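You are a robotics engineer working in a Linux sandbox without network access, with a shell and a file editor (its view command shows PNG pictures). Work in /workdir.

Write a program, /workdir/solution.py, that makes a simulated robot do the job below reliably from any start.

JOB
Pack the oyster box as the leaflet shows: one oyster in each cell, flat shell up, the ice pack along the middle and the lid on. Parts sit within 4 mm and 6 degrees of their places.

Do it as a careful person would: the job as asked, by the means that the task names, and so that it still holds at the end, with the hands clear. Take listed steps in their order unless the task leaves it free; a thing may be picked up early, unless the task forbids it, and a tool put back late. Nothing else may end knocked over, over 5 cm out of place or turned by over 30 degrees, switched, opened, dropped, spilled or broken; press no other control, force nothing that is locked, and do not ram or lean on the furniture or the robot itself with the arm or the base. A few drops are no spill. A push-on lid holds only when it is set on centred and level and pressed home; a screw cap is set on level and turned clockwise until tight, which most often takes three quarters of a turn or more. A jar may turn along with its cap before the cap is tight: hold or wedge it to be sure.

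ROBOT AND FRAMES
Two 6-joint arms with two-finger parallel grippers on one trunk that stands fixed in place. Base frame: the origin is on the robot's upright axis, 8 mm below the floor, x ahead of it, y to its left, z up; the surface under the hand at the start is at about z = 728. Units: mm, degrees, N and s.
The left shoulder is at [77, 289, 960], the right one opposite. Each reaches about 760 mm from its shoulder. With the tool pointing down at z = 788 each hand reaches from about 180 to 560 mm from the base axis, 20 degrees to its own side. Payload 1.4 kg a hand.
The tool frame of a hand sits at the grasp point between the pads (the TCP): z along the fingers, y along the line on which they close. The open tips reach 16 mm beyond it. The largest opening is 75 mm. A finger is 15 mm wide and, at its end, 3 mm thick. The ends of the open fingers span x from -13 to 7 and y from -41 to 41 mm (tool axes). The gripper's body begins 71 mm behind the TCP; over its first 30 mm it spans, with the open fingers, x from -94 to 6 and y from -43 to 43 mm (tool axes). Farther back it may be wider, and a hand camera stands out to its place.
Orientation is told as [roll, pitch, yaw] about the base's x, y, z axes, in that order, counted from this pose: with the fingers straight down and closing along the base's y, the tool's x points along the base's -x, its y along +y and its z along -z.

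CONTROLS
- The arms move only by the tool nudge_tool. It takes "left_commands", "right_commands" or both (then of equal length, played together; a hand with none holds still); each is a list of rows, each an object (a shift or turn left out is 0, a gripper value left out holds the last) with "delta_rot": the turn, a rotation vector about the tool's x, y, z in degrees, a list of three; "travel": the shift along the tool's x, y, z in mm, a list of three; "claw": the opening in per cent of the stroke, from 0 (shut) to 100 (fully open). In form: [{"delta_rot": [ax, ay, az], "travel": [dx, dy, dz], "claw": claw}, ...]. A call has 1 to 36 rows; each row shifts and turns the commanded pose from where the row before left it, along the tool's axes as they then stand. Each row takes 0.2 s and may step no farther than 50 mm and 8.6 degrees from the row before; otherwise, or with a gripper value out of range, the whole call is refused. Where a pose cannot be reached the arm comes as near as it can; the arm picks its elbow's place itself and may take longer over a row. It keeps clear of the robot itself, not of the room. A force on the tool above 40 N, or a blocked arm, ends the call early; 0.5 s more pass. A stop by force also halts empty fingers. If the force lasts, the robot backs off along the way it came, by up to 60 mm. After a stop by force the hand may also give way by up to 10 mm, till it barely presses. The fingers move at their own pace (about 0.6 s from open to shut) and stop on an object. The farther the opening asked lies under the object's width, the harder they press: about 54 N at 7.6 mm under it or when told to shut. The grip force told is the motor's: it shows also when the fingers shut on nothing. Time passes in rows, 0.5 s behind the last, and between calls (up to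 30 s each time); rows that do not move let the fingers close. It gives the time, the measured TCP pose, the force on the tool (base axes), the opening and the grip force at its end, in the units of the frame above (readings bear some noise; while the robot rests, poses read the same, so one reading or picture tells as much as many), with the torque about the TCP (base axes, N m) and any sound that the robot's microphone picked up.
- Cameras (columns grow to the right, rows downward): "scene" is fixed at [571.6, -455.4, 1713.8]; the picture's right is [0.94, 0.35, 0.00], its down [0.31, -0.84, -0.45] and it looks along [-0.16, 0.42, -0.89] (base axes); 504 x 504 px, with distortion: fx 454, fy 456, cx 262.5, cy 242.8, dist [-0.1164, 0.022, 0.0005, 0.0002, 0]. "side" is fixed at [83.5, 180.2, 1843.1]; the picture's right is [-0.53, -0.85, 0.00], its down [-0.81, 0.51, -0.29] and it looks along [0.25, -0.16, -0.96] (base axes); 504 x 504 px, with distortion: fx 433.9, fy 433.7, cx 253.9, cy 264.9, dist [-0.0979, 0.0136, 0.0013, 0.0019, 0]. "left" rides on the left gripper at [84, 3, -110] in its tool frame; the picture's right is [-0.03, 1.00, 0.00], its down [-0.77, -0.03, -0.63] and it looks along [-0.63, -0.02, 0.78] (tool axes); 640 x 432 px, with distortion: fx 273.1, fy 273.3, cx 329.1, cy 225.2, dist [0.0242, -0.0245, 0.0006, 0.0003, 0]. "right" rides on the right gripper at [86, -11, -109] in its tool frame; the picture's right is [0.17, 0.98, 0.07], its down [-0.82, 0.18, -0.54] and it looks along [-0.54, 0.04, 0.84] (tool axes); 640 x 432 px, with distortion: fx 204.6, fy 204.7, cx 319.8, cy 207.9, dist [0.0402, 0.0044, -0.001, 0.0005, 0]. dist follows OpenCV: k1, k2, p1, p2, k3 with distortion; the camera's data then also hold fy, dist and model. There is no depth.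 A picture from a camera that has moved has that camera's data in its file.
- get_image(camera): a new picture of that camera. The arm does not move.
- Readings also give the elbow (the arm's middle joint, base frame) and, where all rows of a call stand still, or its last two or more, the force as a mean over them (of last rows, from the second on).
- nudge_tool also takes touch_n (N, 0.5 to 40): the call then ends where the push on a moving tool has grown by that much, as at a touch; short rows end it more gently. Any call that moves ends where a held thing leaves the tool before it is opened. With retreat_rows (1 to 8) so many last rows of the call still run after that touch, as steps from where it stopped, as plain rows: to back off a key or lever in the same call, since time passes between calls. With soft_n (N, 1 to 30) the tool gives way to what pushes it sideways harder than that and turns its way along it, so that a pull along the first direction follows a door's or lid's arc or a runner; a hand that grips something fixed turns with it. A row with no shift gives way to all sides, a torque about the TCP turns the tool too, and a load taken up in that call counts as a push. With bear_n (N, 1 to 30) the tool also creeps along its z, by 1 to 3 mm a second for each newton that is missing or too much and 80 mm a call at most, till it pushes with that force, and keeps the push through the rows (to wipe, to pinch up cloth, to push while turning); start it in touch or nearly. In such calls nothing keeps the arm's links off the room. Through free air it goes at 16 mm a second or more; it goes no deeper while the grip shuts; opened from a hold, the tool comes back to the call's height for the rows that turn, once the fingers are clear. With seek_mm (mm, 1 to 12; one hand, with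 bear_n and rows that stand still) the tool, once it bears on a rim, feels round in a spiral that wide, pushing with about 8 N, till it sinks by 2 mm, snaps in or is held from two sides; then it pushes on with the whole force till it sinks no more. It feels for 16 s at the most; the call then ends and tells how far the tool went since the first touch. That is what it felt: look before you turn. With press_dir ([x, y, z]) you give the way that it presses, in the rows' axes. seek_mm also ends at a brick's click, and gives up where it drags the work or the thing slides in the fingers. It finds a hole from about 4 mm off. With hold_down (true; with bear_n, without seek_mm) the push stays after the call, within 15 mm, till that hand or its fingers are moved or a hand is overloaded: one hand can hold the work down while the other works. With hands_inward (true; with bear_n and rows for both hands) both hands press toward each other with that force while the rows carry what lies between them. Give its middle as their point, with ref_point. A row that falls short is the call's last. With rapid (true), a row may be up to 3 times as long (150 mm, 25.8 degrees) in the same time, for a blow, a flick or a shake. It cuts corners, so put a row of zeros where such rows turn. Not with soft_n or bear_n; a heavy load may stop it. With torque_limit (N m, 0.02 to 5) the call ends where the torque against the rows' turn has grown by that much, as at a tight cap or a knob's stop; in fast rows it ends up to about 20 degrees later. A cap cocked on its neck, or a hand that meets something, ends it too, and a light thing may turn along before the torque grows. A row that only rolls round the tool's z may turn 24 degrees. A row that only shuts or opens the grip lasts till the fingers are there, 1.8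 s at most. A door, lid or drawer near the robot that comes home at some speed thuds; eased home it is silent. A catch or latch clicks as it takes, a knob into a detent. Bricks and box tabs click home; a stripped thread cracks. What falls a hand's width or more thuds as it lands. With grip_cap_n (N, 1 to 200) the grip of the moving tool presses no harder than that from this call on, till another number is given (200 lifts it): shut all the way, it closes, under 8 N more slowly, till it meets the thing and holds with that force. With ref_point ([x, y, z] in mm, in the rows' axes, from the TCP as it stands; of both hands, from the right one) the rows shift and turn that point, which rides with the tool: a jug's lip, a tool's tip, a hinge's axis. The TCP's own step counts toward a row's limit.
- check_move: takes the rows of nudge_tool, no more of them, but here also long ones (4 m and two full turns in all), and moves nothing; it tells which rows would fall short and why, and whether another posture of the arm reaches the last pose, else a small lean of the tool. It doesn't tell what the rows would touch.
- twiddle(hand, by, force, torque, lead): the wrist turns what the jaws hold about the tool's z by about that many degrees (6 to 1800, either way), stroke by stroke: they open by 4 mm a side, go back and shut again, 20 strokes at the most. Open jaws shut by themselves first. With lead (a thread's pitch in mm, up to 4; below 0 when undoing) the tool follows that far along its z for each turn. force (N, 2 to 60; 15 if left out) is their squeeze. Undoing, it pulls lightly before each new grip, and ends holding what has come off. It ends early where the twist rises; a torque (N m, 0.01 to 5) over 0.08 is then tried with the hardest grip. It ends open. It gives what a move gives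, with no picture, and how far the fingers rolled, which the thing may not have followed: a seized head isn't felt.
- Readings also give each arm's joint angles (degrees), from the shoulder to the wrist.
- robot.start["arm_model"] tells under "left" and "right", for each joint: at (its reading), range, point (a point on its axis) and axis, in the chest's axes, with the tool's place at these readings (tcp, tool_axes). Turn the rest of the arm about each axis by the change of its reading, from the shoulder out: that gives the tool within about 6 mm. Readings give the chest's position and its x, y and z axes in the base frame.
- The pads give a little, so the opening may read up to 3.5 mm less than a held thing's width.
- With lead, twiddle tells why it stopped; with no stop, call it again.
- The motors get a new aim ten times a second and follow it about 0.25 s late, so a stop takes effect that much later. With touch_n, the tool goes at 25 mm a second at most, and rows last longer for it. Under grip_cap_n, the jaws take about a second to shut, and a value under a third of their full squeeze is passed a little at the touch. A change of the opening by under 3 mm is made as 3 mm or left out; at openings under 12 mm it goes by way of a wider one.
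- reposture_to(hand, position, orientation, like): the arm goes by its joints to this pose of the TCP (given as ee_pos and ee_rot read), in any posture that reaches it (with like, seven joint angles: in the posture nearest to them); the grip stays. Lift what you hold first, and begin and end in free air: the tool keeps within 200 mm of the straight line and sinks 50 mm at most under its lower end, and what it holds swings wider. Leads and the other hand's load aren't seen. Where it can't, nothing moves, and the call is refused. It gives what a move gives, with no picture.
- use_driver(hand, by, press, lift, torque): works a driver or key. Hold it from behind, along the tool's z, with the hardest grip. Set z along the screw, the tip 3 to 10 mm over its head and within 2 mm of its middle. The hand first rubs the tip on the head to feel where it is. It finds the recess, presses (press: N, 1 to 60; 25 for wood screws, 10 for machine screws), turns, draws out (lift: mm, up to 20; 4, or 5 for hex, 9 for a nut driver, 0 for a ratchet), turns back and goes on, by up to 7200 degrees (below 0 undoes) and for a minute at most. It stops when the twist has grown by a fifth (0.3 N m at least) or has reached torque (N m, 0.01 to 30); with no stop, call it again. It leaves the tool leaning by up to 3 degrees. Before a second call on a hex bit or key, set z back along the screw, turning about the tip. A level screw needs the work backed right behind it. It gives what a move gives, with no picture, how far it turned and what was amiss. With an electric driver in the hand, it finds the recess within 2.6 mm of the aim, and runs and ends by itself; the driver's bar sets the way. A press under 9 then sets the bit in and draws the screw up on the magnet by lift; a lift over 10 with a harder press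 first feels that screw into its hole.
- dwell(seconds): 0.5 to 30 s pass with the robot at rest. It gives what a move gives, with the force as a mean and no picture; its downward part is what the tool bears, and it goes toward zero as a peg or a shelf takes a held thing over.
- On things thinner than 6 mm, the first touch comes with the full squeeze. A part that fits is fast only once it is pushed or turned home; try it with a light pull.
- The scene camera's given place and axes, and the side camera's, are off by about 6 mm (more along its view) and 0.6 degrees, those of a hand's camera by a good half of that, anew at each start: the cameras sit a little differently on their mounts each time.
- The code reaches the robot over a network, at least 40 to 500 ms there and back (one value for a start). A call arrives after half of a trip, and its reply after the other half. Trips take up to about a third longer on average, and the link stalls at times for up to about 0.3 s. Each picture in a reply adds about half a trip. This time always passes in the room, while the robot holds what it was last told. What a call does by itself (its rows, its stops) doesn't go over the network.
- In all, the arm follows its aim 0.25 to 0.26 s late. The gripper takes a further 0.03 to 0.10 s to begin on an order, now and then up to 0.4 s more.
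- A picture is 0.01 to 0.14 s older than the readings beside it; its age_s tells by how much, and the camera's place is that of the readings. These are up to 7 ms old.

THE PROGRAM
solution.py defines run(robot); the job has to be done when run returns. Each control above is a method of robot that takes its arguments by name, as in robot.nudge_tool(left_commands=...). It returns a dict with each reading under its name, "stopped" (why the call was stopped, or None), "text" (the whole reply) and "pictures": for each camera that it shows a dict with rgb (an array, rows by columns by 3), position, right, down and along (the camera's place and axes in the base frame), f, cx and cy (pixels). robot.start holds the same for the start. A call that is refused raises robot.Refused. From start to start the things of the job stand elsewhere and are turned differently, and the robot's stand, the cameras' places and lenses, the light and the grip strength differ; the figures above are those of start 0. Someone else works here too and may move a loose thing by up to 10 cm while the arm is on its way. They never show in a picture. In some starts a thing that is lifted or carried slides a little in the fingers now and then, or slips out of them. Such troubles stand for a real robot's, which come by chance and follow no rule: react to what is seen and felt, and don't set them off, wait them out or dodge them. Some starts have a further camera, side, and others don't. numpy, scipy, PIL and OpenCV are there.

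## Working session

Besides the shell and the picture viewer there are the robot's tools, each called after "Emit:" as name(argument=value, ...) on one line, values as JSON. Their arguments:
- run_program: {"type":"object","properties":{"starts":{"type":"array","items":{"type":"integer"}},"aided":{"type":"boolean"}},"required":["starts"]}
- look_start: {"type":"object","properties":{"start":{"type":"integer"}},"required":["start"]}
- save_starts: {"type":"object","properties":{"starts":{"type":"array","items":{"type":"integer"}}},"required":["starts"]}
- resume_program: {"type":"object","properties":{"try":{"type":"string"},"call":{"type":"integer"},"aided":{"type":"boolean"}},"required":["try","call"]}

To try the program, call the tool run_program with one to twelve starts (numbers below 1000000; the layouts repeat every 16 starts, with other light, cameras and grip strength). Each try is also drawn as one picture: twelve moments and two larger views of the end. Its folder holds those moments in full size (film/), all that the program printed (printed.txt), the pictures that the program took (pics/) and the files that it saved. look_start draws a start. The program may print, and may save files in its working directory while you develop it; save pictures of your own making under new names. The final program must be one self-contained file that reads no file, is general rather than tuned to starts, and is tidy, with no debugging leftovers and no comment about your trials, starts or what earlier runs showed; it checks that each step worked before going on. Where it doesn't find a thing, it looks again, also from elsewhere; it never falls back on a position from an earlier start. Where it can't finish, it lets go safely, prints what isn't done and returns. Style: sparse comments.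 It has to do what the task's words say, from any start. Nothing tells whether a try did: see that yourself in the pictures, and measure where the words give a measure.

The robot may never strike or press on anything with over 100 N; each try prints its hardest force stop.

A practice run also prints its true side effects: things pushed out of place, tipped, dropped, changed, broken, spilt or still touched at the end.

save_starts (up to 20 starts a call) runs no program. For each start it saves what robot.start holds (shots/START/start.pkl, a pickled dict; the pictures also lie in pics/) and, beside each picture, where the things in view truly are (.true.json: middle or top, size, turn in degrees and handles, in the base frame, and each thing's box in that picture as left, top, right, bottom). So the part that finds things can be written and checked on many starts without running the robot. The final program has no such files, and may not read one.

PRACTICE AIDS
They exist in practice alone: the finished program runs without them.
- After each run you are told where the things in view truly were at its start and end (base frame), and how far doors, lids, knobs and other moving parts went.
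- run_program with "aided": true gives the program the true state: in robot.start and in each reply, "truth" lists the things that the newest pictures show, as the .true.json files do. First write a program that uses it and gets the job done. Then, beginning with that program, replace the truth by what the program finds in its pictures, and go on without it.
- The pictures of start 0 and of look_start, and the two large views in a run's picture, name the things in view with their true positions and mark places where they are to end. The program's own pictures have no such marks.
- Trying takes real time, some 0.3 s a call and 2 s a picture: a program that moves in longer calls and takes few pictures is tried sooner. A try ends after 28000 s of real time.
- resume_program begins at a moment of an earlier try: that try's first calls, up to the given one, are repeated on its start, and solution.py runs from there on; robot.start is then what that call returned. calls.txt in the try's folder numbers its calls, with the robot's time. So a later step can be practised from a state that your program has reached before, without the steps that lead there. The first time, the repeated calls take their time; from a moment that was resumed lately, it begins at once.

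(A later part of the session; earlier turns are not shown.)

```bash
cd /workdir; cat src/09_job.py
```

```text
# ---------------------------------------------------------------- the job

# Poses of the left hand (place, roll, pitch, yaw) for the first look around; the right hand's are their counterparts.
SURVEY = [(300, 150, 980, 0, 0, 0), (420, 130, 930, 0, -20, -10), (380, 160, 900, 0, 0, -100),
          (400, 420, 880, -15, 0, -90), (350, 520, 900, -15, -15, -25), (330, 520, 900, 0, -10, 20),
          (300, 500, 930, 0, 0, 120), (400, 350, 900, 15, 0, 100), (450, 380, 900, 0, -25, 0),
          (320, 350, 900, 0, 8, 0), (430, 250, 870, 20, -5, -30), (350, 120, 900, 10, 0, 65)]
DOUBT_IN_HAND = {"long divider": (1.5, 0.6, 1.2, 0.6, 1.5, 0.5), "short divider": (1.5, 0.6, 1.2, 0.6, 1.5, 0.5),
                 "oyster": (2.5, 1.5, 1, 0.8, 0.8, 3), "ice pack": (2, 1, 1, 2, 1, 1), "lid": (2, 1, 1, 0.6, 1, 0.6)}
DOUBT_SLID = (5, 0.7, 4, 0.7, 7, 0.7)
DOUBT_OF_VIEW = (1, 1, 1, 0.25, 0.25, 0.25)
# The leaflet's steps: what goes in, where, how high, and the sets of turns to choose from.
STEPS = [("long divider", [(0, 0)], FLOOR, [(0, 180)]),
         ("short divider", [(-41, 0), (41, 0)], FLOOR, [(90, -90)]),
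         ("oyster", CELLS, FLOOR, [(90,), (-90,)]),
         ("ice pack", [(0, 0)], DIVIDER_TOP, [(0, 180)]),
         ("lid", [(0, 0)], RIM - LID_PLUG, [(0, 180)])]


def drawn_back(hand):
    """The pose from which the open fingers come straight down round a thing."""
    return shift(*22 * unit(UP - hand[2, 1] * hand[:3, 1])) @ hand


class Errand:
    """A held part on its way to a place, which is given in the frame of the anchor."""

    def __init__(self, leg, anchor):
        self.part, self.arm, self.anchor, self.watcher = leg.part, leg.arm, anchor, None
        self.to_box, self.origin, self.place = anchor is not TRUNK, leg.part.pose, inverse(anchor.pose) @ leg.goal
        self.holding, self.lean = leg.holding, np.eye(4)

    def turn_back(self):
        self.anchor, self.to_box, self.place, self.lean, self.watcher = TRUNK, False, self.origin, np.eye(4), None

    @property
    def goal(self):
        return self.anchor.pose @ self.place

    @property
    def height(self):
        return (self.arm.pose - self.hand(0))[2, 3]

    def hand(self, height, x=0.0, y=0.0, yaw=0.0, pitch=0.0):
        """The hand's pose that holds the part so far off its place."""
        pose = self.goal @ from_twist((x, y, 0, 0, pitch, yaw)) @ self.lean
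        return self.arm.above(pose @ inverse(self.arm.held), height)

    def wiggle(self, top, bottom, sway, count=30):
        """Lowers the part, swaying it in x, y and yaw, so that it finds its way in."""
        steps = np.arange(count + 1)
        sways = sway * np.sin(steps[:, None] * (1.05, 1.05, 0.63) + (1.57, 0, 0))
        sways *= ramp(np.minimum(steps, count - steps), 0, 3)[:, None]
        poses = [self.hand(height, *offset) for height, offset in zip(np.linspace(top, bottom, count + 1), sways)]
        self.arm.follow(self.arm.solve(np.array(poses)), touching=True)

    def expect_below(self, height):
        if self.height > height:
            raise Trouble(f"the {self.part.kind} caught on something")


class Job:
    def __init__(self, robot):
        self.arms, self.table = [Arm(robot, side) for side in SHOULDER], Table()
        self.planner = Planner(self.arms, self.table)
        self.part, self.errand, self.homes = None, None, {}
        self.left_to_do = [kind for kind, *_ in STEPS]

    # Looking

    def picture(self, arm):
        view = arm.picture()
        view.mask([arm.solids()[3], TRUNK] + self.planner.other(arm).solids()[:5])
        return view

    def tour(self, arm):
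        views = []
        for x, y, z, roll, pitch, yaw in SURVEY:
            if arm.side == "right":
                y, roll, yaw = 20 - 0.8 * y, -roll, -yaw
            q = backward(arm.side, shift(x, y, z) @ turn_z(yaw) @ turn_y(pitch) @ turn_x(roll) @ DOWN)
            arm.travel([np.clip(q, JOINT_LOW + 0.1, JOINT_HIGH - 0.1)], gap=STROKE)
            views.append(arm.picture())
        arm.travel([arm.home])
        trim_camera(arm, views)
        return views

    def survey(self):
        """Calibrates the arms and finds all things."""
        table = self.table
        table.parts = []
        for arm in self.arms:
            arm.resync()
        self.arms[1].travel([self.arms[1].home])
        views = self.tour(self.arms[0]) + self.tour(self.arms[1])
        calibration = Calibration(self.arms, views)
        for width in (20, 12, 8, 4, 2, 1, 0.7, 0.5, 0.5):
            calibration.step(width)
        table.find_lid(views)
        for kind in ("box", "ice pack", None):
            for width in (3, 2, 1.5, 1):
                calibration.step(width, table, table.parts)
            if kind:
                table.find(kind, views)
        table.find_leaflet(views)
        dividers = table.find_dividers(views)
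        table.find_oysters(views)
        oysters = table.every("oyster")
        views += self.look(self.arms[:1], dividers, 3, views)
        views += self.look(self.arms[:1], table.parts[:2], 1, views, stretched=True)
        views += self.look(self.arms[1:], oysters, 1, views, stretched=True)
        for part in oysters + 2 * table.every("ice pack"):
            views += self.look(self.arms[1:], [part], 1, views)
        calibration = Calibration(self.arms, views)
        for width in (12, 8, 5, 4, 3, 2, 1.5, 1, 0.7, 0.6, 0.6):
            calibration.step(width, table, table.parts[:3] * (width < 4))
        table.parts += table.find_dividers(views)
        for part in table.parts[-4:]:
            align(part, views, table.parts, level(5, 2, 1))
        table.study_oysters(views)
        table.find_pan(views, np.array([part.middle for part in oysters]))
        table.surely_top = np.vstack([part.corners for part in table.parts])
        self.homes = {part: part.pose for part in table.every("block") + table.every("box")}

    def look(self, arms, parts, count, known=(), stretched=False):
        views = []
        for _ in range(count):
            arm, q = self.planner.viewpoint(arms, parts, [*known, *views], stretched=stretched)
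            self.move(arm, q, STROKE)
            views.append(self.picture(arm))
        return views

    def riders(self, part):
        return [rider for rider in self.table.riders(part) if all(rider is not arm.load for arm in self.arms)]

    def confirm(self, part, views, doubt=None):
        """Corrects the pose of a standing part from these views."""
        riders = self.riders(part)
        twin, *twins = map(copy, (part, *riders))
        doubt = doubt or level(4, 3, 120 / part.shape.radius, 0.3)
        if not convincing(part, recognise(twin, views, self.table.without(part, *riders), doubt, riders=twins)):
            raise Trouble(f"the {part.kind} is not where it was")
        part.move(twin.pose, riders)

    def sight_box(self, views):
        """Finds the box as it stands to the first view's camera, and fits the other views to it."""
        box = self.table.the("box")
        riders = self.riders(box)
        box.move(levelled(box.pose, self.table.height), riders)
        self.confirm(box, views, level(4, 4, 0.8, 1.8, 0.2))
        first = views[0].pose
        if len(views) > 1:
            for view in views:
                register(view, [box, *riders], self.table.parts, DOUBT_OF_VIEW)
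            change = first @ inverse(views[0].pose)
            box.move(change @ box.pose, riders)
            for view in views:
                view.pose = change @ view.pose

    def inspect(self, errand, strict=True):
        """Finds the box and the held part, as they stand to the hand."""
        part, arm = errand.part, errand.arm
        self.check_hold(arm)
        views = [self.picture(each) for each in (arm, errand.watcher) if each]
        part.pose = arm.pose @ arm.held
        if errand.to_box:
            self.sight_box(views)
        twin = copy(part)
        fit = recognise(twin, views, self.table.without(part), DOUBT_IN_HAND[part.kind])
        slid = copy(twin if convincing(part, fit) else part)
        slid_fit = recognise(slid, views, self.table.without(part), DOUBT_SLID, 150)
        if slid_fit.share > fit.share + (0.045 if "divider" in part.kind else 0.07):
            twin, fit = slid, slid_fit
        if convincing(part, fit):
            part.pose, arm.held = twin.pose, inverse(arm.pose) @ twin.pose
        elif strict and fit.length > 25:
            raise Trouble(f"the {part.kind} is not in the fingers as it was")

    def locate(self, part):
        """Looks at a part, and for it if it is no longer there; tells whether it was found."""
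        arms, views, riders = [arm for arm in self.arms if not arm.load], [], self.riders(part)
        for least in (0.85, 0.8, 0.72):
            views += self.look(arms, [part], 2, views)
            twin, fit = self.table.search(part, riders, views)
            if fit.share > least and convincing(part, fit):
                part.move(twin.pose, riders)
                return True
        return False

    # Moving

    def move(self, arm, q, gap=None):
        other = self.planner.other(arm)
        if joint_room(q) < 0:
            raise Trouble(f"the {arm.side} arm does not reach there")
        if not other.load:
            self.park(other)
        arm.travel(self.planner.route(arm, q, gap), 30 if arm.load else 40, gap)

    def park(self, arm):
        if np.abs(arm.q - arm.home).max() > 5:
            other = self.planner.other(arm)
            try:
                way = self.planner.route(arm, arm.home)
            except Trouble:
                other.travel(self.planner.route(other, other.home))
                way = self.planner.route(arm, arm.home)
            arm.travel(way)

    def lose(self, arm):
        """Takes it that what the hand held lies beneath it now."""
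        part, arm.load = arm.load, None
        part.pose = self.table.lacking(part, *self.riders(part)).set_down(part, arm.pose @ arm.held)

    def check_hold(self, arm):
        kind = arm.load.kind
        width = GRIPS[kind].width * self.table.scale
        if not max(1, 0.8 * width - 4) < arm.gap < 1.1 * width + 0.4:
            self.lose(arm)
            raise Trouble(f"the {kind} is not in the fingers")

    def grip(self, leg):
        part, arm = leg.part, leg.arm
        self.part = part
        hand = part.pose @ leg.taking
        self.move(arm, arm.solve(arm.above(hand, self.planner.headroom(part, hand))), STROKE)
        views = [self.picture(arm)]
        self.confirm(part, views)
        part.failed_grasps += (leg.taking,)
        hand = part.pose @ leg.taking
        arm.steer(arm.above(drawn_back(hand), 0), gap=self.planner.opening(arm, part, hand))
        arm.expect_down_at(drawn_back(hand), 11)
        self.confirm(part, views + [self.picture(arm)])
        hand = part.pose @ leg.taking
        arm.settle(arm.above(drawn_back(hand), 0), 2.8, 2)
        arm.settle(hand, 1.5, 7)
        arm.expect_down_at(hand, 5)
        x, _, z = (inverse(arm.pose) @ hand)[:3, 3]
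        arm.set_gap(0)
        arm.load, arm.held = part, shift(x, 0, z) @ inverse(leg.holding)
        self.check_hold(arm)
        part.failed_grasps = ()

    def release(self, arm):
        part, arm.load, held = arm.load, None, arm.gap
        gap = self.planner.opening(arm, part, arm.pose)
        arm.open_to(gap)
        hand = arm.pose
        if arm.gap < held + 2:
            arm.steer(arm.above(hand, 5), touching=True)
            arm.open_to(gap)
        arm.steer(arm.above(drawn_back(hand), 0), 5, touching=True)
        arm.steer(arm.above(hand, self.planner.headroom(part, hand)), 12)
        arm.open_to(STROKE)

    def slide(self, leg):
        part, arm, riders = leg.part, leg.arm, self.riders(leg.part)
        self.grip(leg)
        try:
            arm.steer(leg.goal @ inverse(arm.held), 5, touching=True)
        finally:
            part.move(levelled(arm.pose @ arm.held, self.table.height), riders)
            self.release(arm)
        self.confirm(part, [self.picture(arm)])
        part.move(levelled(part.pose, self.table.height), riders)

    def pick(self, leg):
        self.grip(leg)
        leg.arm.steer(self.planner.lift(leg.arm), touching=True)
        self.check_hold(leg.arm)

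    def slot_in(self, errand):
        """Dips one end of a divider into the box and leans it on the wall, so that the other end clears the rim."""
        part, arm, scale = errand.part, errand.arm, self.table.scale
        rim, dip = (RIM - FLOOR) * scale, 8 / part.shape.high[0] / DEG
        arm.settle(errand.hand(rim + 12, -5, pitch=dip), 2, 4)
        arm.steer(errand.hand(rim, -5, pitch=dip), 4)
        for pose in errand.hand(rim, 7, pitch=dip), errand.hand(rim - 15, 6):
            arm.steer(pose, 3, touching=True)
        errand.expect_below(rim - 7)
        if not self.hangs_level(errand):
            raise Trouble(f"one end of the {part.kind} caught on the rim")
        for sway in (0, 2, 0.8), (0, 3, 1.3), (0, 3.5, 1.8):
            arm.settle(errand.hand(43 * scale), 1.7, 2, touching=True)
            errand.wiggle(41 * scale, 24 * scale, sway)
            if self.hangs_level(errand) and errand.height < 31 * scale:
                break
        else:
            raise Trouble(f"the {part.kind} does not find its slots")
        errand.wiggle(24 * scale, -2, (0, 1, 0.4), 14)
        errand.expect_below(18 * scale)
        for _ in range(3):
            arm.press(-8 * UP)
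            self.inspect(errand, strict=False)
            if errand.height < 3 and abs(part.pose[2, 0]) < 2 * DEG:
                return
            self.shift_grip(errand)
        raise Trouble(f"the {part.kind} does not go down to the bottom")

    def shift_grip(self, errand):
        """Lets a divider that stands in its slots settle, and takes it anew."""
        arm = errand.arm
        arm.open_to(16)
        arm.steer(arm.above(arm.pose, 4), touching=True)
        for height in 9, 0:
            arm.steer(arm.above(errand.goal @ errand.holding, height), 4, touching=True)
        arm.set_gap(0)
        arm.held = inverse(errand.holding)

    def hangs_level(self, errand):
        self.inspect(errand)
        return abs(errand.part.pose[2, 0]) < 2.5 * DEG

    def press_on(self, errand):
        arm, plug = errand.arm, LID_PLUG * self.table.scale
        arm.steer(errand.hand(plug + 5), 4)
        self.inspect(errand)
        arm.settle(errand.hand(plug + 4), 1, 6)
        errand.wiggle(plug + 2, -4, (2, 2, 0.5))
        arm.press(-28 * UP)
        errand.expect_below(4)

    def lay_down(self, errand):
        arm = errand.arm
        arm.steer(errand.hand(self.planner.rise(errand.goal) - 9))
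        arm.steer(errand.hand(14), 6)
        errand.expect_below(22)
        self.inspect(errand)
        offset = np.zeros(3)
        for tolerance in 1.2, 1.4, 1.6, 2, 2.4:
            arm.settle(errand.hand(10, *offset), 1.5, 3)
            arm.steer(errand.hand(-1.5, *offset), 3, touching=True)
            if errand.height > 2:
                arm.steer(errand.hand(-5, *offset), 3, touching=True)
            errand.expect_below(6)
            self.inspect(errand, strict=False)
            miss = to_twist(inverse(errand.goal) @ errand.part.pose)[[0, 1, 5]]
            if not errand.to_box or np.linalg.norm(miss * (1, 1, 0.5)) < tolerance:
                break
            offset = np.clip(offset - 0.5 * miss, -3, 3)

    def put(self, errand):
        part, arm, box = errand.part, errand.arm, self.table.the("box")
        self.move(arm, arm.solve(errand.hand(self.planner.rise(errand.goal))))
        if errand.to_box and part.kind != "oyster":
            part.pose = arm.pose @ arm.held
            errand.watcher, q = self.planner.viewpoint([self.planner.other(arm)], [part, box], [self.picture(arm)],
                                                       arm.solids(arm.solve(errand.hand(0))))
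            self.move(errand.watcher, q, STROKE)
        self.inspect(errand)
        if errand.to_box and part.kind == "oyster":
            errand.lean, space = self.planner.lean(arm, errand.goal)
            if space < -3.5 and not self.planner.in_box(errand.origin):
                errand.turn_back()
                return self.put(errand)
        if errand.to_box and "divider" in part.kind:
            self.slot_in(errand)
            part.pose = errand.goal
            self.release(arm)
            return
        (self.press_on if part.kind == "lid" else self.lay_down)(errand)
        part.pose = errand.goal @ levelled(inverse(errand.goal) @ arm.pose @ arm.held, 0)
        self.release(arm)
        views = [self.picture(each) for each in (arm, errand.watcher) if each]
        if errand.to_box:
            self.sight_box(views)
        self.confirm(part, views, level(3, 3, 120 / part.shape.radius, 0.5, 0.5))

    # Packing

    def misfit(self, part, slot):
        return misfit(part.pose, self.table.the("box").pose @ slot)

    def advance(self, parts, slots):
        """Does the next carry toward these slots, or the slides that it needs; tells whether it did any."""
        box = self.table.the("box")
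        if all(arm.load is None for arm in self.arms):
            pairs = [(part, slot) for part, slot in self.planner.assignment(parts, slots)[1] if self.misfit(part, slot) > 0.75]
            if not pairs:
                return False
            leg = next(filter(None, (self.planner.carry(part, box.pose @ slot) for part, slot in pairs)), None)
            self.part = leg.part if leg else pairs[0][0]
            if (leg is None or leg.strain > 6) and self.bring_nearer(self.part):
                return True
            if leg is None:
                raise Trouble(f"no hand can bring the {self.part.kind} to its place")
            self.errand = Errand(leg, box if self.planner.in_box(leg.goal) else TRUNK)
            self.pick(leg)
        self.put(self.errand)
        return True

    def bring_nearer(self, part):
        legs = self.planner.slides_into_reach(part)
        for leg in legs:
            self.slide(leg)
        return bool(legs)

    def draw_box_near(self):
        box = self.table.the("box")
        if difference(box.pose, self.homes[box])[0] < 8 and (leg := self.planner.box_slide()):
            self.slide(leg)

    def tidy_up(self):
        """Slides the block or the box back if it has come far from its place."""
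        for part, home in self.homes.items():
            if np.any(np.greater(difference(part.pose, home), (43, 25))):
                goals = between(part.pose, home, 12, 8)[-3:]
                leg = self.planner.slide(part, goals, np.arange(3, 0, -1))
                if leg is None:
                    raise Trouble(f"the {part.kind} cannot be slid back")
                self.slide(leg)
                return True
        return False

    def lift_hands(self):
        for arm in self.arms:
            if arm.load and arm.gap < 1:
                self.lose(arm)
            if not arm.load and arm.reading("gripper_force") > 5:
                arm.open_to(arm.gap + 5)
            lowest = arm.pose @ arm.held if arm.load else raised(arm.pose, -30)
            floor = self.table.height + (RIM * self.table.scale + 14 if self.planner.in_box(lowest) else 35)
            if lowest[2, 3] < floor - 5:
                arm.steer(arm.above(arm.pose, floor - lowest[2, 3]), 5, touching=True)

    def recover(self):
        """Gets the hands clear and sees how things stand."""
        self.lift_hands()
        block, box = self.table.the("block"), self.table.the("box")
        parts = [block] if self.part in self.riders(block) else [box] if self.errand else []
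        if not any(arm.load for arm in self.arms):
            parts.append(self.part)
        for part in [part for part in parts if not self.locate(part)]:
            if not self.locate(part):
                raise Trouble(f"the {part.kind} was not found")
        for other in self.table.every("oyster"):
            if other is not self.part and other.clearance(self.part) < 3:
                self.locate(other)

    def persist(self, step, rounds):
        """Repeats a step until it has nothing more to do, taking stock whenever it went wrong."""
        trouble = None
        for _ in range(rounds):
            try:
                if trouble and self.part:
                    self.recover()
                trouble = None
                if not step():
                    return
            except Trouble as error:
                trouble = error
                print(f"Trying again: {trouble}.")
        raise trouble or Trouble(f"the {self.part.kind} does not come to lie in its place")

    def attempt(self, step, rounds):
        """Like persist, for a step without which the packing can go on."""
        try:
            self.persist(step, rounds)
        except Trouble as trouble:
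            print(f"Going on, though {trouble}.")
            self.lift_hands()

    def pack(self, kind, spots, height, turns):
        choices = [[[shift(*np.multiply((x, y, height), self.table.scale)) @ turn_z(yaw) for yaw in yaws]
                    for x, y in spots] for yaws in turns]
        parts = self.table.every(kind)
        slots = min(choices, key=lambda slots: self.planner.assignment(parts, slots)[0])
        self.persist(lambda: self.advance(parts, slots), 7 + 3 * len(parts))
        self.left_to_do.remove(kind)
        if kind in ("short divider", "ice pack"):
            self.attempt(self.tidy_up, 6)

    def let_go(self, arm):
        """Takes a held part back to where it came from or, failing that, lowers it until it rests on something."""
        try:
            self.errand.turn_back()
            self.put(self.errand)
        except Trouble:
            while arm.load:
                hand = raised(arm.pose, -12)
                arm.steer(arm.above(hand, 0), 3, touching=True)
                if (arm.pose - hand)[2, 3] > 6:
                    arm.load.pose = arm.pose @ arm.held
                    self.release(arm)

    def withdraw(self):
        self.lift_hands()
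        for arm in sorted(self.arms, key=lambda arm: arm.load is None):
            if arm.load:
                self.let_go(arm)
            self.park(arm)


def run(robot):
    job = Job(robot)
    try:
        job.persist(job.survey, 3)
        job.attempt(job.draw_box_near, 3)
        for step in STEPS:
            job.pack(*step)
    except (Trouble, robot.Refused) as trouble:
        print(f"Giving up: {trouble}. Not packed: {', '.join(job.left_to_do)}.")
    else:
        print("The box is packed and closed.")
    try:
        job.withdraw()
    except (Trouble, robot.Refused) as trouble:
        print(f"The hands may not be clear: {trouble}.")
```

```bash
cd /workdir; cat src/07_arm.py src/08_plan.py
```

```text
# ---------------------------------------------------------------- moving an arm

FRICTION = np.array([0.5, 0.15, 0.9, 0.75, 0.72, 0.62])
LEAST_TURN = np.array([0.35, 0.22, 0.55, 0, 0, 0])


class Arm:
    """One arm: its readings, the aim that its motors were last given, and its calibration."""

    def __init__(self, robot, side):
        self.robot, self.side = robot, side
        self.errors, self.friction, self.gains = ERROR_MEAN.astype(float), FRICTION, np.eye(3)
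        self.home = np.array([35.0 if side == "left" else -35.0, 10, 90, 70, 0, 0])
        self.q = self.reply = self.load = self.held = None
        self.read(robot.start)
        self.aim = self.q
        self.lens = View(robot.start["pictures"][side])
        self.stated_mount = self.mount = inverse(forward(side, self.q)) @ self.lens.pose
        self.camera_shape = camera_shape(self.mount[:3, 3])

    def read(self, reply):
        self.reply = reply
        roll, pitch, yaw = self.reading("ee_rot")
        q = backward(self.side, shift(*self.reading("ee_pos")) @ turn_z(yaw) @ turn_y(pitch) @ turn_x(roll) @ DOWN)
        sign = 1 if self.side == "left" else -1
        joints = (np.delete(self.reading("joint angles"), 2) - [0, 0, 0, 0, 90, 0]) * [-sign, 1, 1, 1, sign, sign]
        self.q = q if np.all(np.abs(q - joints) < 1) else joints

    def reading(self, name):
        return self.reply[f"{self.side}_{name}"]

    @property
    def gap(self):
        return self.reading("finger_gap")

    @property
    def lag(self):
        return self.aim - self.q

    @property
    def angles(self):
        """What the motors would read here if they pulled against nothing but gravity."""
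        return self.q - self.errors[1] * MOTOR_GAIN * self.lag

    @property
    def pose(self):
        return self.pose_at(self.angles)

    def pose_at(self, q):
        return true_links(self.side, self.errors, q)[-1]

    def solve(self, poses):
        """The angles at which the hand truly has these poses."""
        poses = poses @ inverse(from_twist(self.errors[3]))
        stated = faded(self.side, inverse(from_twist(self.errors[2])), backward(self.side, poses)) @ poses
        q = backward(self.side, stated) - self.errors[0]
        return q + self.errors[1] * gravity_torque(q)

    def above(self, pose, height):
        """The pose raised, and leaning outward as far as the arm needs to reach it."""
        place = shift(*raised(pose, height)[:3, 3])
        axis = unit(np.cross((place - SHOULDER[self.side])[:3, 3], UP))
        for lean in range(12):
            leaned = place @ from_twist([0, 0, 0, *lean * axis]) @ inverse(place) @ raised(pose, height)
            if joint_room(self.solve(leaned)) > 2:
                return leaned
        return raised(pose, height)

    def solids(self, q=None, gap=None):
        """Upper arm, forearm, wrist, hand, camera and what the hand holds."""
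        links = true_links(self.side, self.errors, self.angles if q is None else q)
        hand = hand_shape(int(np.clip(round(self.gap if gap is None else gap), 0, STROKE)))
        shapes = UPPER_ARM_SHAPE, FOREARM_SHAPE, WRIST_SHAPE, hand, self.camera_shape
        load = [self.load.at(links[-1] @ self.held)] if self.load else []
        return [Solid(shape, pose) for shape, pose in zip(shapes, links + links[-1:])] + load

    def resync(self):
        """Makes the aim known again by setting it to where the arm stands."""
        self.aim = self.q
        with suppress(self.robot.Refused):
            self.read(self.robot.reposture_to(hand=self.side, position=list(self.reading("ee_pos")),
                                              orientation=list(self.reading("ee_rot"))))

    def fine_steps(self, a, b):
        distance, angle = difference(forward(self.side, a), forward(self.side, b))
        return [b] if distance < 48 and angle < 8.4 else self.fine_steps(a, (a + b) / 2) + self.fine_steps((a + b) / 2, b)

    def send(self, path, gap=None, touching=False):
        path = [q for a, b in zip([self.aim, *path], path) for q in self.fine_steps(a, b)]
        for first in range(0, len(path), 36):
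            piece = path[first:first + 36]
            poses = [forward(self.side, q) for q in [self.aim] + piece]
            twists = [to_twist(inverse(a) @ b).tolist() for a, b in zip(poses, poses[1:])]
            rows = [{"travel": twist[:3], "delta_rot": twist[3:]} for twist in twists]
            if gap is not None:
                rows[0]["claw"] = float(np.clip(100 * gap / STROKE, 0, 100))
            self.read(self.robot.nudge_tool(**{f"{self.side}_commands": rows}))
            self.aim, stopped = piece[-1], self.reply["stopped"]
            if stopped or "short" in self.reply["text"]:
                self.resync()
                if stopped or not touching:
                    raise Trouble(f"the {self.side} arm was stopped: {stopped or 'it fell short'}")

    def lead(self, q, way):
        """How far the aim has to run ahead of joints that turn this way (-1 to 1) against their friction."""
        load = np.abs(gravity_torque(q)) * (0, 1, 0, 0, 0, 0)
        return way * (self.friction + 0.14 * load) - 0.03 * load

    def follow(self, path, gap=None, touching=False):
        """Takes the joints through these angles."""
        path = np.array([self.angles, *path])
        if np.min(joint_room(path[1:])) < min(0, joint_room(path[0])):
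            raise Trouble(f"the {self.side} arm does not reach there")
        way, rows = np.zeros(6), []
        for before, q in zip(path, path[1:]):
            way = np.where(np.abs(q - before) > 0.08 / len(path), np.sign(q - before), way)
            rows += [before + self.lead(q, way)] * (not rows) + [q + self.lead(q, way)]
        rows += rows[-1:] * 2 + [path[-1] + self.lead(path[-1], 0)]
        if self.load:
            rows = [q + self.stretch(q, GRIPS[self.load.kind].weight * UP) for q in rows]
        self.send(np.clip(rows, JOINT_LOW - 2, JOINT_HIGH + 2), gap, touching)
        if not touching:
            self.learn((path[-1] - self.angles) * np.abs(way), way)

    def learn(self, miss, way):
        """Shares out a miss in free air between the joints' friction and a drift of the aim."""
        sway = np.linalg.inv(self.levers(self.aim)) * np.repeat((0.75, 0.1), 3)
        drift, noise = sway @ sway.T, np.diag(np.where(way, 0.09, 1))
        weighed = np.linalg.solve(drift + noise, miss)
        weighed /= max(1, np.sqrt(miss @ weighed) / 3)
        self.aim = self.aim - drift @ weighed
        self.friction = np.clip(self.friction + 0.1 * way * (noise @ weighed), FRICTION - 0.5, FRICTION + 0.5)

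    def travel(self, waypoints, step=40.0, gap=None):
        """Moves through these joint angles, easing in and out."""
        path, here = [], self.angles
        for goal in waypoints:
            count = 2
            while True:
                share = np.arange(count + 1) / count
                leg = [here + (goal - here) * s for s in share - 0.12 * np.sin(2 * np.pi * share)]
                poses = [forward(self.side, q) for q in leg]
                if np.all(np.max([difference(a, b) for a, b in zip(poses, poses[1:])], 0) < (step, 8.2)):
                    break
                count += 1 + count // 8
            path, here = path + leg[1:], goal
        self.follow(path, gap)

    def levers(self, q):
        """How the hand shifts and turns, in the base's axes, per degree of each joint."""
        pose = self.pose_at(q)
        twists = np.array([to_twist(inverse(pose) @ self.pose_at(q + step)) * 100 for step in 0.01 * np.eye(6)])
        return block_diag(pose[:3, :3], pose[:3, :3]) @ twists.T

    def steer(self, pose, step=8.0, gap=None, touching=False):
        """Moves the hand in a straight line. The wrist stands in for turns too small for the heavy joints."""
        start, path = self.angles, self.solve(np.array(between(self.pose, pose, step, 3)))
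        if np.isnan(path).any():
            raise Trouble(f"the {self.side} arm does not reach there")
        stay = np.abs(path - start).max(0) < LEAST_TURN
        levers = np.diag([1, 1, 0.4, 0.7, 0.7, 3]) @ self.levers(path[-1])
        instead = np.linalg.lstsq(levers[:, 3:], levers @ ((path[-1] - start) * stay), rcond=None)[0]
        path[:, 3:] += np.linspace(0, instead, len(path) + 1)[1:]
        self.follow(np.where(stay, start, path), gap, touching)

    def settle(self, pose, tolerance, rounds, touching=False):
        """Repeats a move until the hand is there, asking for a little less each time."""
        for tolerance in tolerance * 1.15 ** np.arange(rounds):
            miss = np.linalg.norm([*(self.pose - pose)[:3, 3], 1.5 * yaw_of(self.pose @ inverse(pose))])
            if miss < tolerance and difference(self.pose, pose)[1] < 1.5:
                break
            self.steer(pose, 6, touching=touching)

    def expect_down_at(self, pose, tolerance):
        if (self.pose - pose)[2, 3] > tolerance:
            self.send([self.angles])
            raise Trouble(f"the {self.side} hand came down on something")

    def stretch(self, q, force):
        return force @ self.levers(q)[:3] / (1000 * DEG) * (1 / MOTOR_GAIN + self.errors[1])

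    def straining(self, q, force):
        """The aim at which the hand, if it is held at these angles, pushes with this force."""
        stretch = self.stretch(q, force)
        return np.clip(q + stretch + self.lead(q, np.clip(stretch, -1, 1)), JOINT_LOW - 2, JOINT_HIGH + 2)

    def press(self, force):
        for shares in (0.15, 0.3, 0.5, 0.7, 0.9, 1, 1, 1), (0.6, 0.3, 0, 0):
            self.send([self.straining(self.angles, share * force) for share in shares], touching=True)

    def set_gap(self, gap):
        self.send([self.aim], gap)

    def open_to(self, gap):
        """Opens the fingers, but eases them if they wedge themselves between two walls."""
        self.set_gap(gap)
        if self.gap < min(gap, STROKE - 5) - 1.4:
            self.set_gap(gap + 3.1)
            self.set_gap(min(gap, self.gap))

    def picture(self):
        view = View(self.robot.get_image(camera=self.side)["pictures"][self.side])
        q = backward(self.side, view.pose @ inverse(self.stated_mount))
        if np.all(np.abs(q - self.q) < 3):
            self.q = q
        view.arm, view.q, view.lag, view.pose = self, self.q, self.lag, self.pose @ self.mount
        view.rgb = cv2.transform(view.rgb, self.gains)
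        return view


# ---------------------------------------------------------------- planning

# Where the pads may take a thing and how high, its width there, the way that they close, how far the hand may lean,
# and the weight in N that it then bears.
Grip = namedtuple("Grip", "places height width yaw pitch roll weight")
GRIPS = {
    "long divider": Grip([(x, 0) for x in (0, -14, 14, -66, 66)], 28, 4, 0, 30, 8, 0),
    "short divider": Grip([(x, 0) for x in (-22, 22, -55, 55)], 28, 4, 0, 30, 8, 0),
    "oyster": Grip([(-8, 0)], 21.8, 51.5, 0, 40, 12, 0.55),
    "ice pack": Grip([(x, 0) for x in (0, -22, 22, -73, 73)], 11.5, 54, 0, 45, 12, 1.3),
    "lid": Grip([(x, 0) for x in (0, -15, 15)], 22.5, 15.4, 0, 30, 12, 0.8),
    "block": Grip([(x, y) for x in (-75, 75) for y in (-47, 47)], 18, 16, 90, 40, 0, 0),
    "box": Grip([(x, y) for x in (0, -41, 41, -83, 83) for y in (-105, 105)], 59, 6, 0, 30, 0, 0),
}
PAD, TIP = (-2, 0, 7.5), [(5, 0, 14.8), (-6.7, 0, 13.4)]
Leg = namedtuple("Leg", "part arm taking holding goal strain")
STRETCHED = (-25, 48, 30, 55, -30, -105), (25, 62, 33, 80, 30, 105)
TRUNK = Solid(TRUNK_SHAPE, np.eye(4))


@lru_cache(None)
def all_grasps(kind, scale):
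    """The hand's poses in the thing's frame as it takes it and as it then holds it, and what each costs."""
    grip, taking, holding, costs = GRIPS[kind], [], [], []
    for (x, y), yaw, pitch, roll in itertools.product(grip.places, (0, 180), range(-grip.pitch, grip.pitch + 1, 5),
                                                      range(-grip.roll, grip.roll + 1, 4)):
        hand = turn_z(grip.yaw + yaw) @ turn_y(pitch) @ DOWN @ inverse(shift(*PAD))
        higher = {"ice pack": 0.22, "oyster": -0.15}.get(kind, 0) * abs(roll) - apply(hand, TIP)[:, 2].min() - 7.3
        place = shift(x * scale, y * scale, grip.height * scale + higher)
        taking.append(place @ turn_x(roll) @ hand)
        holding.append(taking[-1] if kind in ("oyster", "ice pack") else place @ hand)
        costs.append((pitch / 20) ** 2 + (roll / 6) ** 2 + (x / 40) ** 2)
    return np.array(taking), np.array(holding), np.array(costs)


def grasps(part):
    """Like all_grasps, but grasps like those that have just failed cost more."""
    taking, holding, costs = all_grasps(part.kind, part.scale)
    for failed in part.failed_grasps:
        costs = costs + [1.5 * (max(difference(pose, failed)) < 9) for pose in taking]
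    return taking, holding, costs


def room_to_trunk(arm, q, enough):
    """The robot keeps its hands well off its trunk, and goes by its readings in that."""
    pose = forward(arm.side, q)
    return min(Solid(shape, pose).clearance(TRUNK, enough + 14) for shape in (hand_shape(STROKE), arm.camera_shape)) - 14


def room(arm, q, scene, gap=None, enough=15.0):
    """The least distance between the arm, with its load, and anything else."""
    least = room_to_trunk(arm, q, enough)
    for k, (solid, margin) in enumerate(zip(arm.solids(q, gap), (10, 10, 10, 0, 3, 0))):
        for other in scene + [TRUNK] * (k > 1):
            least = min(least, solid.clearance(other, enough + margin + other.berth) - margin - other.berth)
    return least


def misfit(pose, goals):
    """How far a pose is from the nearest goal, as a share of what the job allows."""
    return min(np.max(np.divide(difference(pose, goal), (4, 6))) for goal in goals)


def information(view, part, scene):
    """What a view would tell of a part's pose, in units of 2 mm and one degree."""
    edges = Edges(view, part, scene)
    jacobian = edges.jacobian(part.pose) * (2, 2, 2, 1, 1, 1)
    return 0.05 * jacobian.T * edges.length @ jacobian


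class Planner:
    def __init__(self, arms, table):
        self.arms, self.table, self.random = arms, table, np.random.default_rng(0)

    def other(self, arm):
        return self.arms[arm is self.arms[0]]

    def things(self, *ignored):
        return self.table.without(*ignored) + [Solid(TOP_SHAPE, shift(z=self.table.height))]

    def obstacles(self, arm):
        other_arm = [Solid(solid.shape, solid.pose, 15) for solid in self.other(arm).solids()]
        return self.things(*[each.load for each in self.arms]) + other_arm

    def in_box(self, poses):
        return covers(self.table.the("box").corners, poses[..., :3, 3])

    def rise(self, poses):
        """How far a thing has to be lifted from there to be free."""
        over_rim = self.table.height + RIM * self.table.scale + 14 - poses[..., 2, 3]
        return np.maximum(30, self.in_box(poses) * over_rim)

    def headroom(self, part, hand):
        """How far above its hold on a part the open hand is clear of everything."""
        tops = [other.corners[:, 2].max() for other in self.table.parts
                if other.kind != "leaflet" and covers(other.corners, hand[:3, 3], -65)]
        return max(self.rise(part.pose) + 12, max(tops, default=0) + 25 - hand[2, 3])

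    def lift(self, arm):
        """The hand's pose at which the part that it has just gripped is well clear."""
        hand = arm.load.pose @ inverse(arm.held)
        poses = [arm.above(hand, self.rise(arm.load.pose) + more) for more in (0, 10, 20, 30)]
        return next((pose for pose in poses if room(arm, arm.solve(pose), self.obstacles(arm)) > 14), poses[-1])

    def lean(self, arm, goal):
        """The slight tilt of the held part at which the fingers have most room, and that room."""
        choices = []
        for roll, pitch in itertools.product(range(-4, 5, 2), range(-6, 7, 3)):
            lean = turn_x(roll) @ turn_y(pitch)
            hand = Solid(hand_shape(round(arm.gap + 6)), goal @ lean @ inverse(arm.held))
            space = min(hand.clearance(other, 3) for other in self.things(arm.load))
            reach = min(joint_room(arm.solve(hand.pose)), 4)
            choices.append((space + reach - 0.25 * np.hypot(roll, pitch), lean, space))
        return max(choices, key=lambda choice: choice[0])[1:]

    def route(self, arm, goal, gap=None):
        """Waypoints on a free way to these joint angles."""
        scene, start = self.obstacles(arm), arm.angles
        at_ends = min(room(arm, start, scene), room(arm, goal, scene, gap))

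        @lru_cache(None)
        def free(a, b, margin):
            path = np.linspace(a, b, int(np.max(np.abs(np.subtract(b, a)) / (2.5, 2.5, 3, 5, 5, 10))) + 2)
            return all(room(arm, q, scene, gap) > margin for q in path[1:])

        def lifted(q, angle):
            return [np.clip(q + (0, -angle, 0, angle, 0, 0), JOINT_LOW, JOINT_HIGH)] * (angle > 0)

        drawn_in = np.r_[(start[0] + goal[0]) / 2, 0, 100, 75, (start[4:] + goal[4:]) / 2]
        outward = [arm.solve(shift(x, 0, z) @ arm.pose) for x, z in ((30, 0), (70, 0), (70, 20), (120, 0), (120, 30))]
        ways_out = [[]] + [[q] for q in outward if joint_room(q) > 0]
        for margin, clear, middle, (first, last) in itertools.product(
                (at_ends - 3, min(at_ends, 7) - 3), ways_out, ([], [drawn_in], [arm.home]),
                sorted(itertools.product((0, 6, 14, 26), repeat=2), key=sum)):
            waypoints = clear + lifted([start, *clear][-1], first) + middle + lifted(goal, last) + [goal]
            if all(free(tuple(a), tuple(b), margin) for a, b in zip([start] + waypoints, waypoints)):
                return waypoints
        raise Trouble(f"there is no free way for the {arm.side} arm")

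    def viewpoint(self, arms, parts, known=(), keep_clear=(), stretched=False):
        """The arm and the joint angles whose picture would add most to the known views of these parts."""
        choices = []
        for arm in arms:
            scene = self.obstacles(arm) + [Solid(solid.shape, solid.pose, 15) for solid in keep_clear]
            screens = self.table.parts + self.other(arm).solids()[:5] + [TRUNK]
            before = [np.eye(6) + sum(information(view, part, screens) for view in known) for part in parts]
            postures = self.random.uniform(*STRETCHED, (400, 6)) if stretched else self.postures_facing(arm, parts[0].middle)
            for q in itertools.islice((q for q in postures if room(arm, q, scene, enough=30) > 28), 50):
                view = copy(arm.lens)
                view.pose = arm.pose_at(q) @ arm.mount
                gain = sum(np.linalg.slogdet(old + information(view, part, screens))[1] - np.linalg.slogdet(old)[1]
                           for old, part in zip(before, parts))
                choices.append((gain / len(parts) - np.abs(q - arm.q).max() / 200, arm, q))
        if not choices:
            raise Trouble(f"no hand can look at the {parts[0].kind}")
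        return max(choices, key=lambda choice: choice[0])[1:]

    def postures_facing(self, arm, point, count=3000):
        """Joint angles at which the camera faces the point, the nearest first."""
        poses = np.tile(np.eye(4), (count, 1, 1))
        angles = self.random.uniform(-1, 1, (count, 3)) * (180, 35, 35)
        poses[:, :3, :3] = Rotation.from_euler("zyx", angles, degrees=True).as_matrix() @ DOWN[:3, :3]
        rays = unit(self.random.uniform((-0.45, -0.4, 1), (0.45, -0.05, 1), (count, 3)))
        sights = apply(arm.mount, rays * np.linspace(190, 550, count)[:, None])
        poses[:, :3, 3] = point - np.einsum("nij,nj->ni", poses[:, :3, :3], sights)
        q = arm.solve(poses)
        return q[(joint_room(q) > 2) & (poses[:, 2, 3] > self.table.height + 100)]

    def opening(self, arm, part, pose):
        """The finger gap that leaves as much room to the part as to its neighbours."""
        width, q, scene = GRIPS[part.kind].width * self.table.scale, arm.solve(pose), self.things(part)[:-1]
        if joint_room(q) < 0:
            raise Trouble(f"the {arm.side} arm does not reach there")
        gaps = np.minimum(width + np.arange(4, 25, 2), STROKE)
        return max(gaps, key=lambda gap: min((gap - width) / 2, round(room(arm, q, scene, gap)) + 2))

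    def relay_spots(self, part):
        """Poses on the ice or on the table at which a thing may be put down to be taken anew."""
        grid = Area((200, -300), (640, 300), 20).grid.reshape(-1, 2)
        spots = np.array([shift(x, y, self.table.height) for x, y in grid[covers(self.table.surely_top, grid, 30)]])
        spots = (spots[:, None] @ [turn_z(yaw) for yaw in range(0, 360, 20)]).reshape(-1, 4, 4)
        for other in self.table.without(part):
            near = np.flatnonzero(covers(other.corners, spots[:, :3, 3], -part.shape.radius - 10))
            points = outlines(part.shape.corners, spots[near])
            on_ice = covers(other.corners, points, 10).all(1) & (other.kind == "pan")
            spots[near[on_ice], 2, 3] += ICE_LEVEL
            spots = np.delete(spots, near[covers(other.corners, points, -10).any(1) & ~on_ice], 0)
        return spots[self.random.permutation(len(spots))[:1200]]

    def reach_costs(self, poses, hands):
        """For each pose of a thing, each arm and each grasp: how near the joints come to their limits."""
        low = poses[:, None] @ hands
        high = raised(low, 35)
        spare = np.stack([np.minimum(joint_room(arm.solve(low)), joint_room(arm.solve(high))) for arm in self.arms], 1)
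        return np.where(spare > 3, 12 / np.maximum(spare, 3), np.inf)

    def assignment(self, parts, slots):
        """The least cost of giving each part a slot, and the pairs, the easiest first. A slot is a list of poses."""
        taking, holding, costs = grasps(parts[0])
        starts = self.reach_costs(np.array([part.pose for part in parts]), taking) + costs
        goals = self.table.the("box").pose @ slots
        ends = np.array([self.reach_costs(poses, holding).min(0) for poses in goals])
        totals = np.minimum((starts[:, None] + ends).min((2, 3)), 8 + np.minimum((ends + costs).min((1, 2)), 50))
        totals += 0.1 * np.minimum(starts.min((1, 2)), 50)[:, None]
        totals -= 100 * np.array([[misfit(part.pose, poses) < 5 for poses in goals] for part in parts])
        pairs = sorted(zip(*linear_sum_assignment(totals)), key=lambda pair: totals[pair])
        return sum(totals[pair] for pair in pairs), [(parts[i], slots[j]) for i, j in pairs]

    def carry(self, part, goals):
        """The next carry that brings the part toward one of the goals, if there is one."""
        taking, holding, costs = grasps(part)
        if part.kind == "ice pack":
            costs = np.where(np.abs(holding[:, 0, 3]) < 36, costs, np.inf)
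        start, end = Stations(self, part, [part.pose], taking, costs), Stations(self, part, goals, holding)
        total, leg = self.choose([start, end])
        if total > 10 and part.kind in ("oyster", "ice pack") and len(spots := self.relay_spots(part)):
            on_table = spots[:, 2, 3, None, None] < self.table.height + 1
            relay = Stations(self, part, spots, holding, 6 + 3 * on_table * (part.kind == "oyster")), Stations(self, part, spots, taking, costs)
            total, leg = min((total, leg), self.choose([start, *relay, end]), key=lambda choice: choice[0])
        return leg

    def choose(self, plan):
        """The least cost of going by these stations, and the first leg of that way."""
        while all(stations.costs.size for stations in plan):
            total, picks = cheapest(plan)
            if total == np.inf:
                break
            if all([stations.checked(index) for stations, index in picks]):
                (start, first), (end, (place, arm, grasp)) = picks[:2]
                return total, Leg(start.part, self.arms[arm], start.hands[grasp], end.hands[grasp], end.poses[place],
                                  start.costs[first])
        return np.inf, None

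    def ease(self, part, poses):
        """The cost of the best grasp of the part at each pose, whatever is in the way."""
        taking, _, costs = grasps(part)
        easy = costs < 3.5
        return Stations(self, part, poses, taking[easy], costs[easy]).costs.min((1, 2))

    def slides(self, part, reach, *ignored):
        """Straight ways on which the part can slide over the table: four poses on each, and what each costs."""
        steps = np.arange(-reach, reach + 1, 12)
        moves = np.array(list(itertools.product(steps, steps, range(-24, 25, 8))))
        moves = moves[covers(self.table.surely_top, part.pose[:3, 3] + moves, 8)]
        moves = moves[np.linalg.norm(moves[:, :2], axis=1) < 1.2 * reach]
        ways = np.array([[shift(share * x, share * y) @ part.pose @ turn_z(share * yaw)
                          for share in (0.25, 0.5, 0.75, 1)] for x, y, yaw in moves])
        free = np.ones(len(ways), bool)
        for other in self.table.without(part, *self.table.riders(part), *ignored):
            if part.clearance(other, 2 * reach) < 1.5 * reach:
                for k, margin in ((3, 9), (2, 6), (1, 3), (0, 0)):
                    free[free] = ~covers(other.corners, outlines(self.bulk(part), ways[free, k]), -margin).any(1)
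        return ways[free], np.linalg.norm(moves[free] / (40, 40, 15), axis=1)

    def bulk(self, part):
        return apply(inverse(part.pose), np.vstack([each.corners for each in (part, *self.table.riders(part))]))

    def slide(self, part, goals, extra, *ignored):
        taking, holding, costs = grasps(part)
        return self.choose([Stations(self, part, [part.pose], taking, costs, ignored),
                            Stations(self, part, goals, holding, extra[:, None, None], ignored)])[1]

    def box_slide(self):
        """A short slide of the box that makes its far cells much easier to reach, if there is one."""
        box, oyster = self.table.the("box"), self.table.the("oyster")
        ways, costs = self.slides(box, 36)
        poses = np.vstack([[box.pose], ways[:, -1]])
        cells = [shift(*np.multiply((x, y, FLOOR), box.scale)) @ turn_z(90) for x, y in CELLS]
        strain = np.minimum(np.max([self.ease(oyster, poses @ cell) for cell in cells], 0), 8)
        extra = 3 * (strain[1:] - strain[0]) + costs
        return self.slide(box, poses[1:], np.where((extra < -1.5) & (costs < 1.5), extra, np.inf))

    def slides_into_reach(self, part):
        """The slides that bring a part nearer: of its block if it stands in one, and of the lid if that is in the way."""
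        lid, block = self.table.the("lid"), self.table.the("block")
        if self.ease(part, [part.pose]) < 3.5:
            return []
        if part.kind in ("lid", "ice pack") and part.pose[2, 3] < self.table.height + 5:
            ways, costs = self.slides(part, 156)
            leg = self.slide(part, ways[:, -1], costs + 3 * self.ease(part, ways[:, -1]))
            return [leg] if leg else []
        if part not in self.table.riders(block):
            return []
        ways, costs = self.slides(block, 180, lid)
        for rider in self.table.riders(block)[::-1]:
            costs = costs + 1.5 * self.ease(rider, ways[:, -1] @ inverse(block.pose) @ rider.pose)
            ways, costs = ways[costs < np.inf], costs[costs < np.inf]
        lid_ways, lid_costs = self.slides(lid, 132)
        lid_goals = np.vstack([[lid.pose], lid_ways[:, -1]])
        lid_costs = np.r_[0, 2 + lid_costs + self.ease(lid, lid_goals[1:]) / 2]
        best = np.inf, []
        for k in np.argsort(costs)[:800]:
            swept = np.vstack([apply(pose, self.bulk(block)) for pose in ways[k, 1:]])
            extra = np.where(covers(swept, outlines(lid.shape.corners, lid_goals), -9).any(1), np.inf, lid_costs)
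            if costs[k] + extra.min() < best[0]:
                legs = [self.slide(lid, lid_goals[[extra.argmin()]], np.zeros(1))] if extra.argmin() else []
                legs.append(self.slide(block, ways[[k], -1], np.zeros(1), lid))
                best = (costs[k] + extra.min(), legs) if all(legs) else best
        return best[1]


class Stations:
    """Poses of a part, with the cost of each arm's grasps there. Collisions are checked only when it matters."""

    def __init__(self, planner, part, poses, hands, extra=0.0, ignored=()):
        self.arms, self.scene = planner.arms, planner.things(part, *ignored)
        self.part, self.poses, self.hands, self.done = part, np.reshape(poses, (-1, 4, 4)), hands, set()
        batches = np.array_split(self.poses, len(poses) // 100 + 1)
        self.costs = extra + np.vstack([planner.reach_costs(batch, hands) for batch in batches])

    def checked(self, index):
        """Whether this cost was final already; if not, it is now."""
        if index in self.done:
            return True
        self.done.add(index)
        arm, gap = self.arms[index[1]], GRIPS[self.part.kind].width * self.part.scale + 6
        hand = self.poses[index[0]] @ self.hands[index[2]]
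        space = min(room(arm, arm.solve(hand), self.scene, gap, 6), room_to_trunk(arm, arm.solve(raised(hand, 35)), 6))
        self.costs[index] += 10 / (space + 4) if space > -3.2 else np.inf
        return False


def cheapest(plan):
    """The least cost of a plan of one or two carries, and the entry that it uses at each of its stations."""
    def least(costs):
        return np.unravel_index(costs.argmin(), costs.shape)

    first = plan[0].costs + plan[1].costs
    if len(plan) == 2:
        index = least(first)
        return first[index], list(zip(plan, [(0, *index[1:]), index]))
    second = plan[2].costs + plan[3].costs.min(0)
    totals = first.min((1, 2)) + second.min((1, 2))
    spot = totals.argmin()
    down, up = least(first[spot]), least(second[spot])
    goal = plan[3].costs[:, up[0], up[1]].argmin()
    return totals[spot], list(zip(plan, [(0, *down), (spot, *down), (spot, *up), (goal, *up)]))
```

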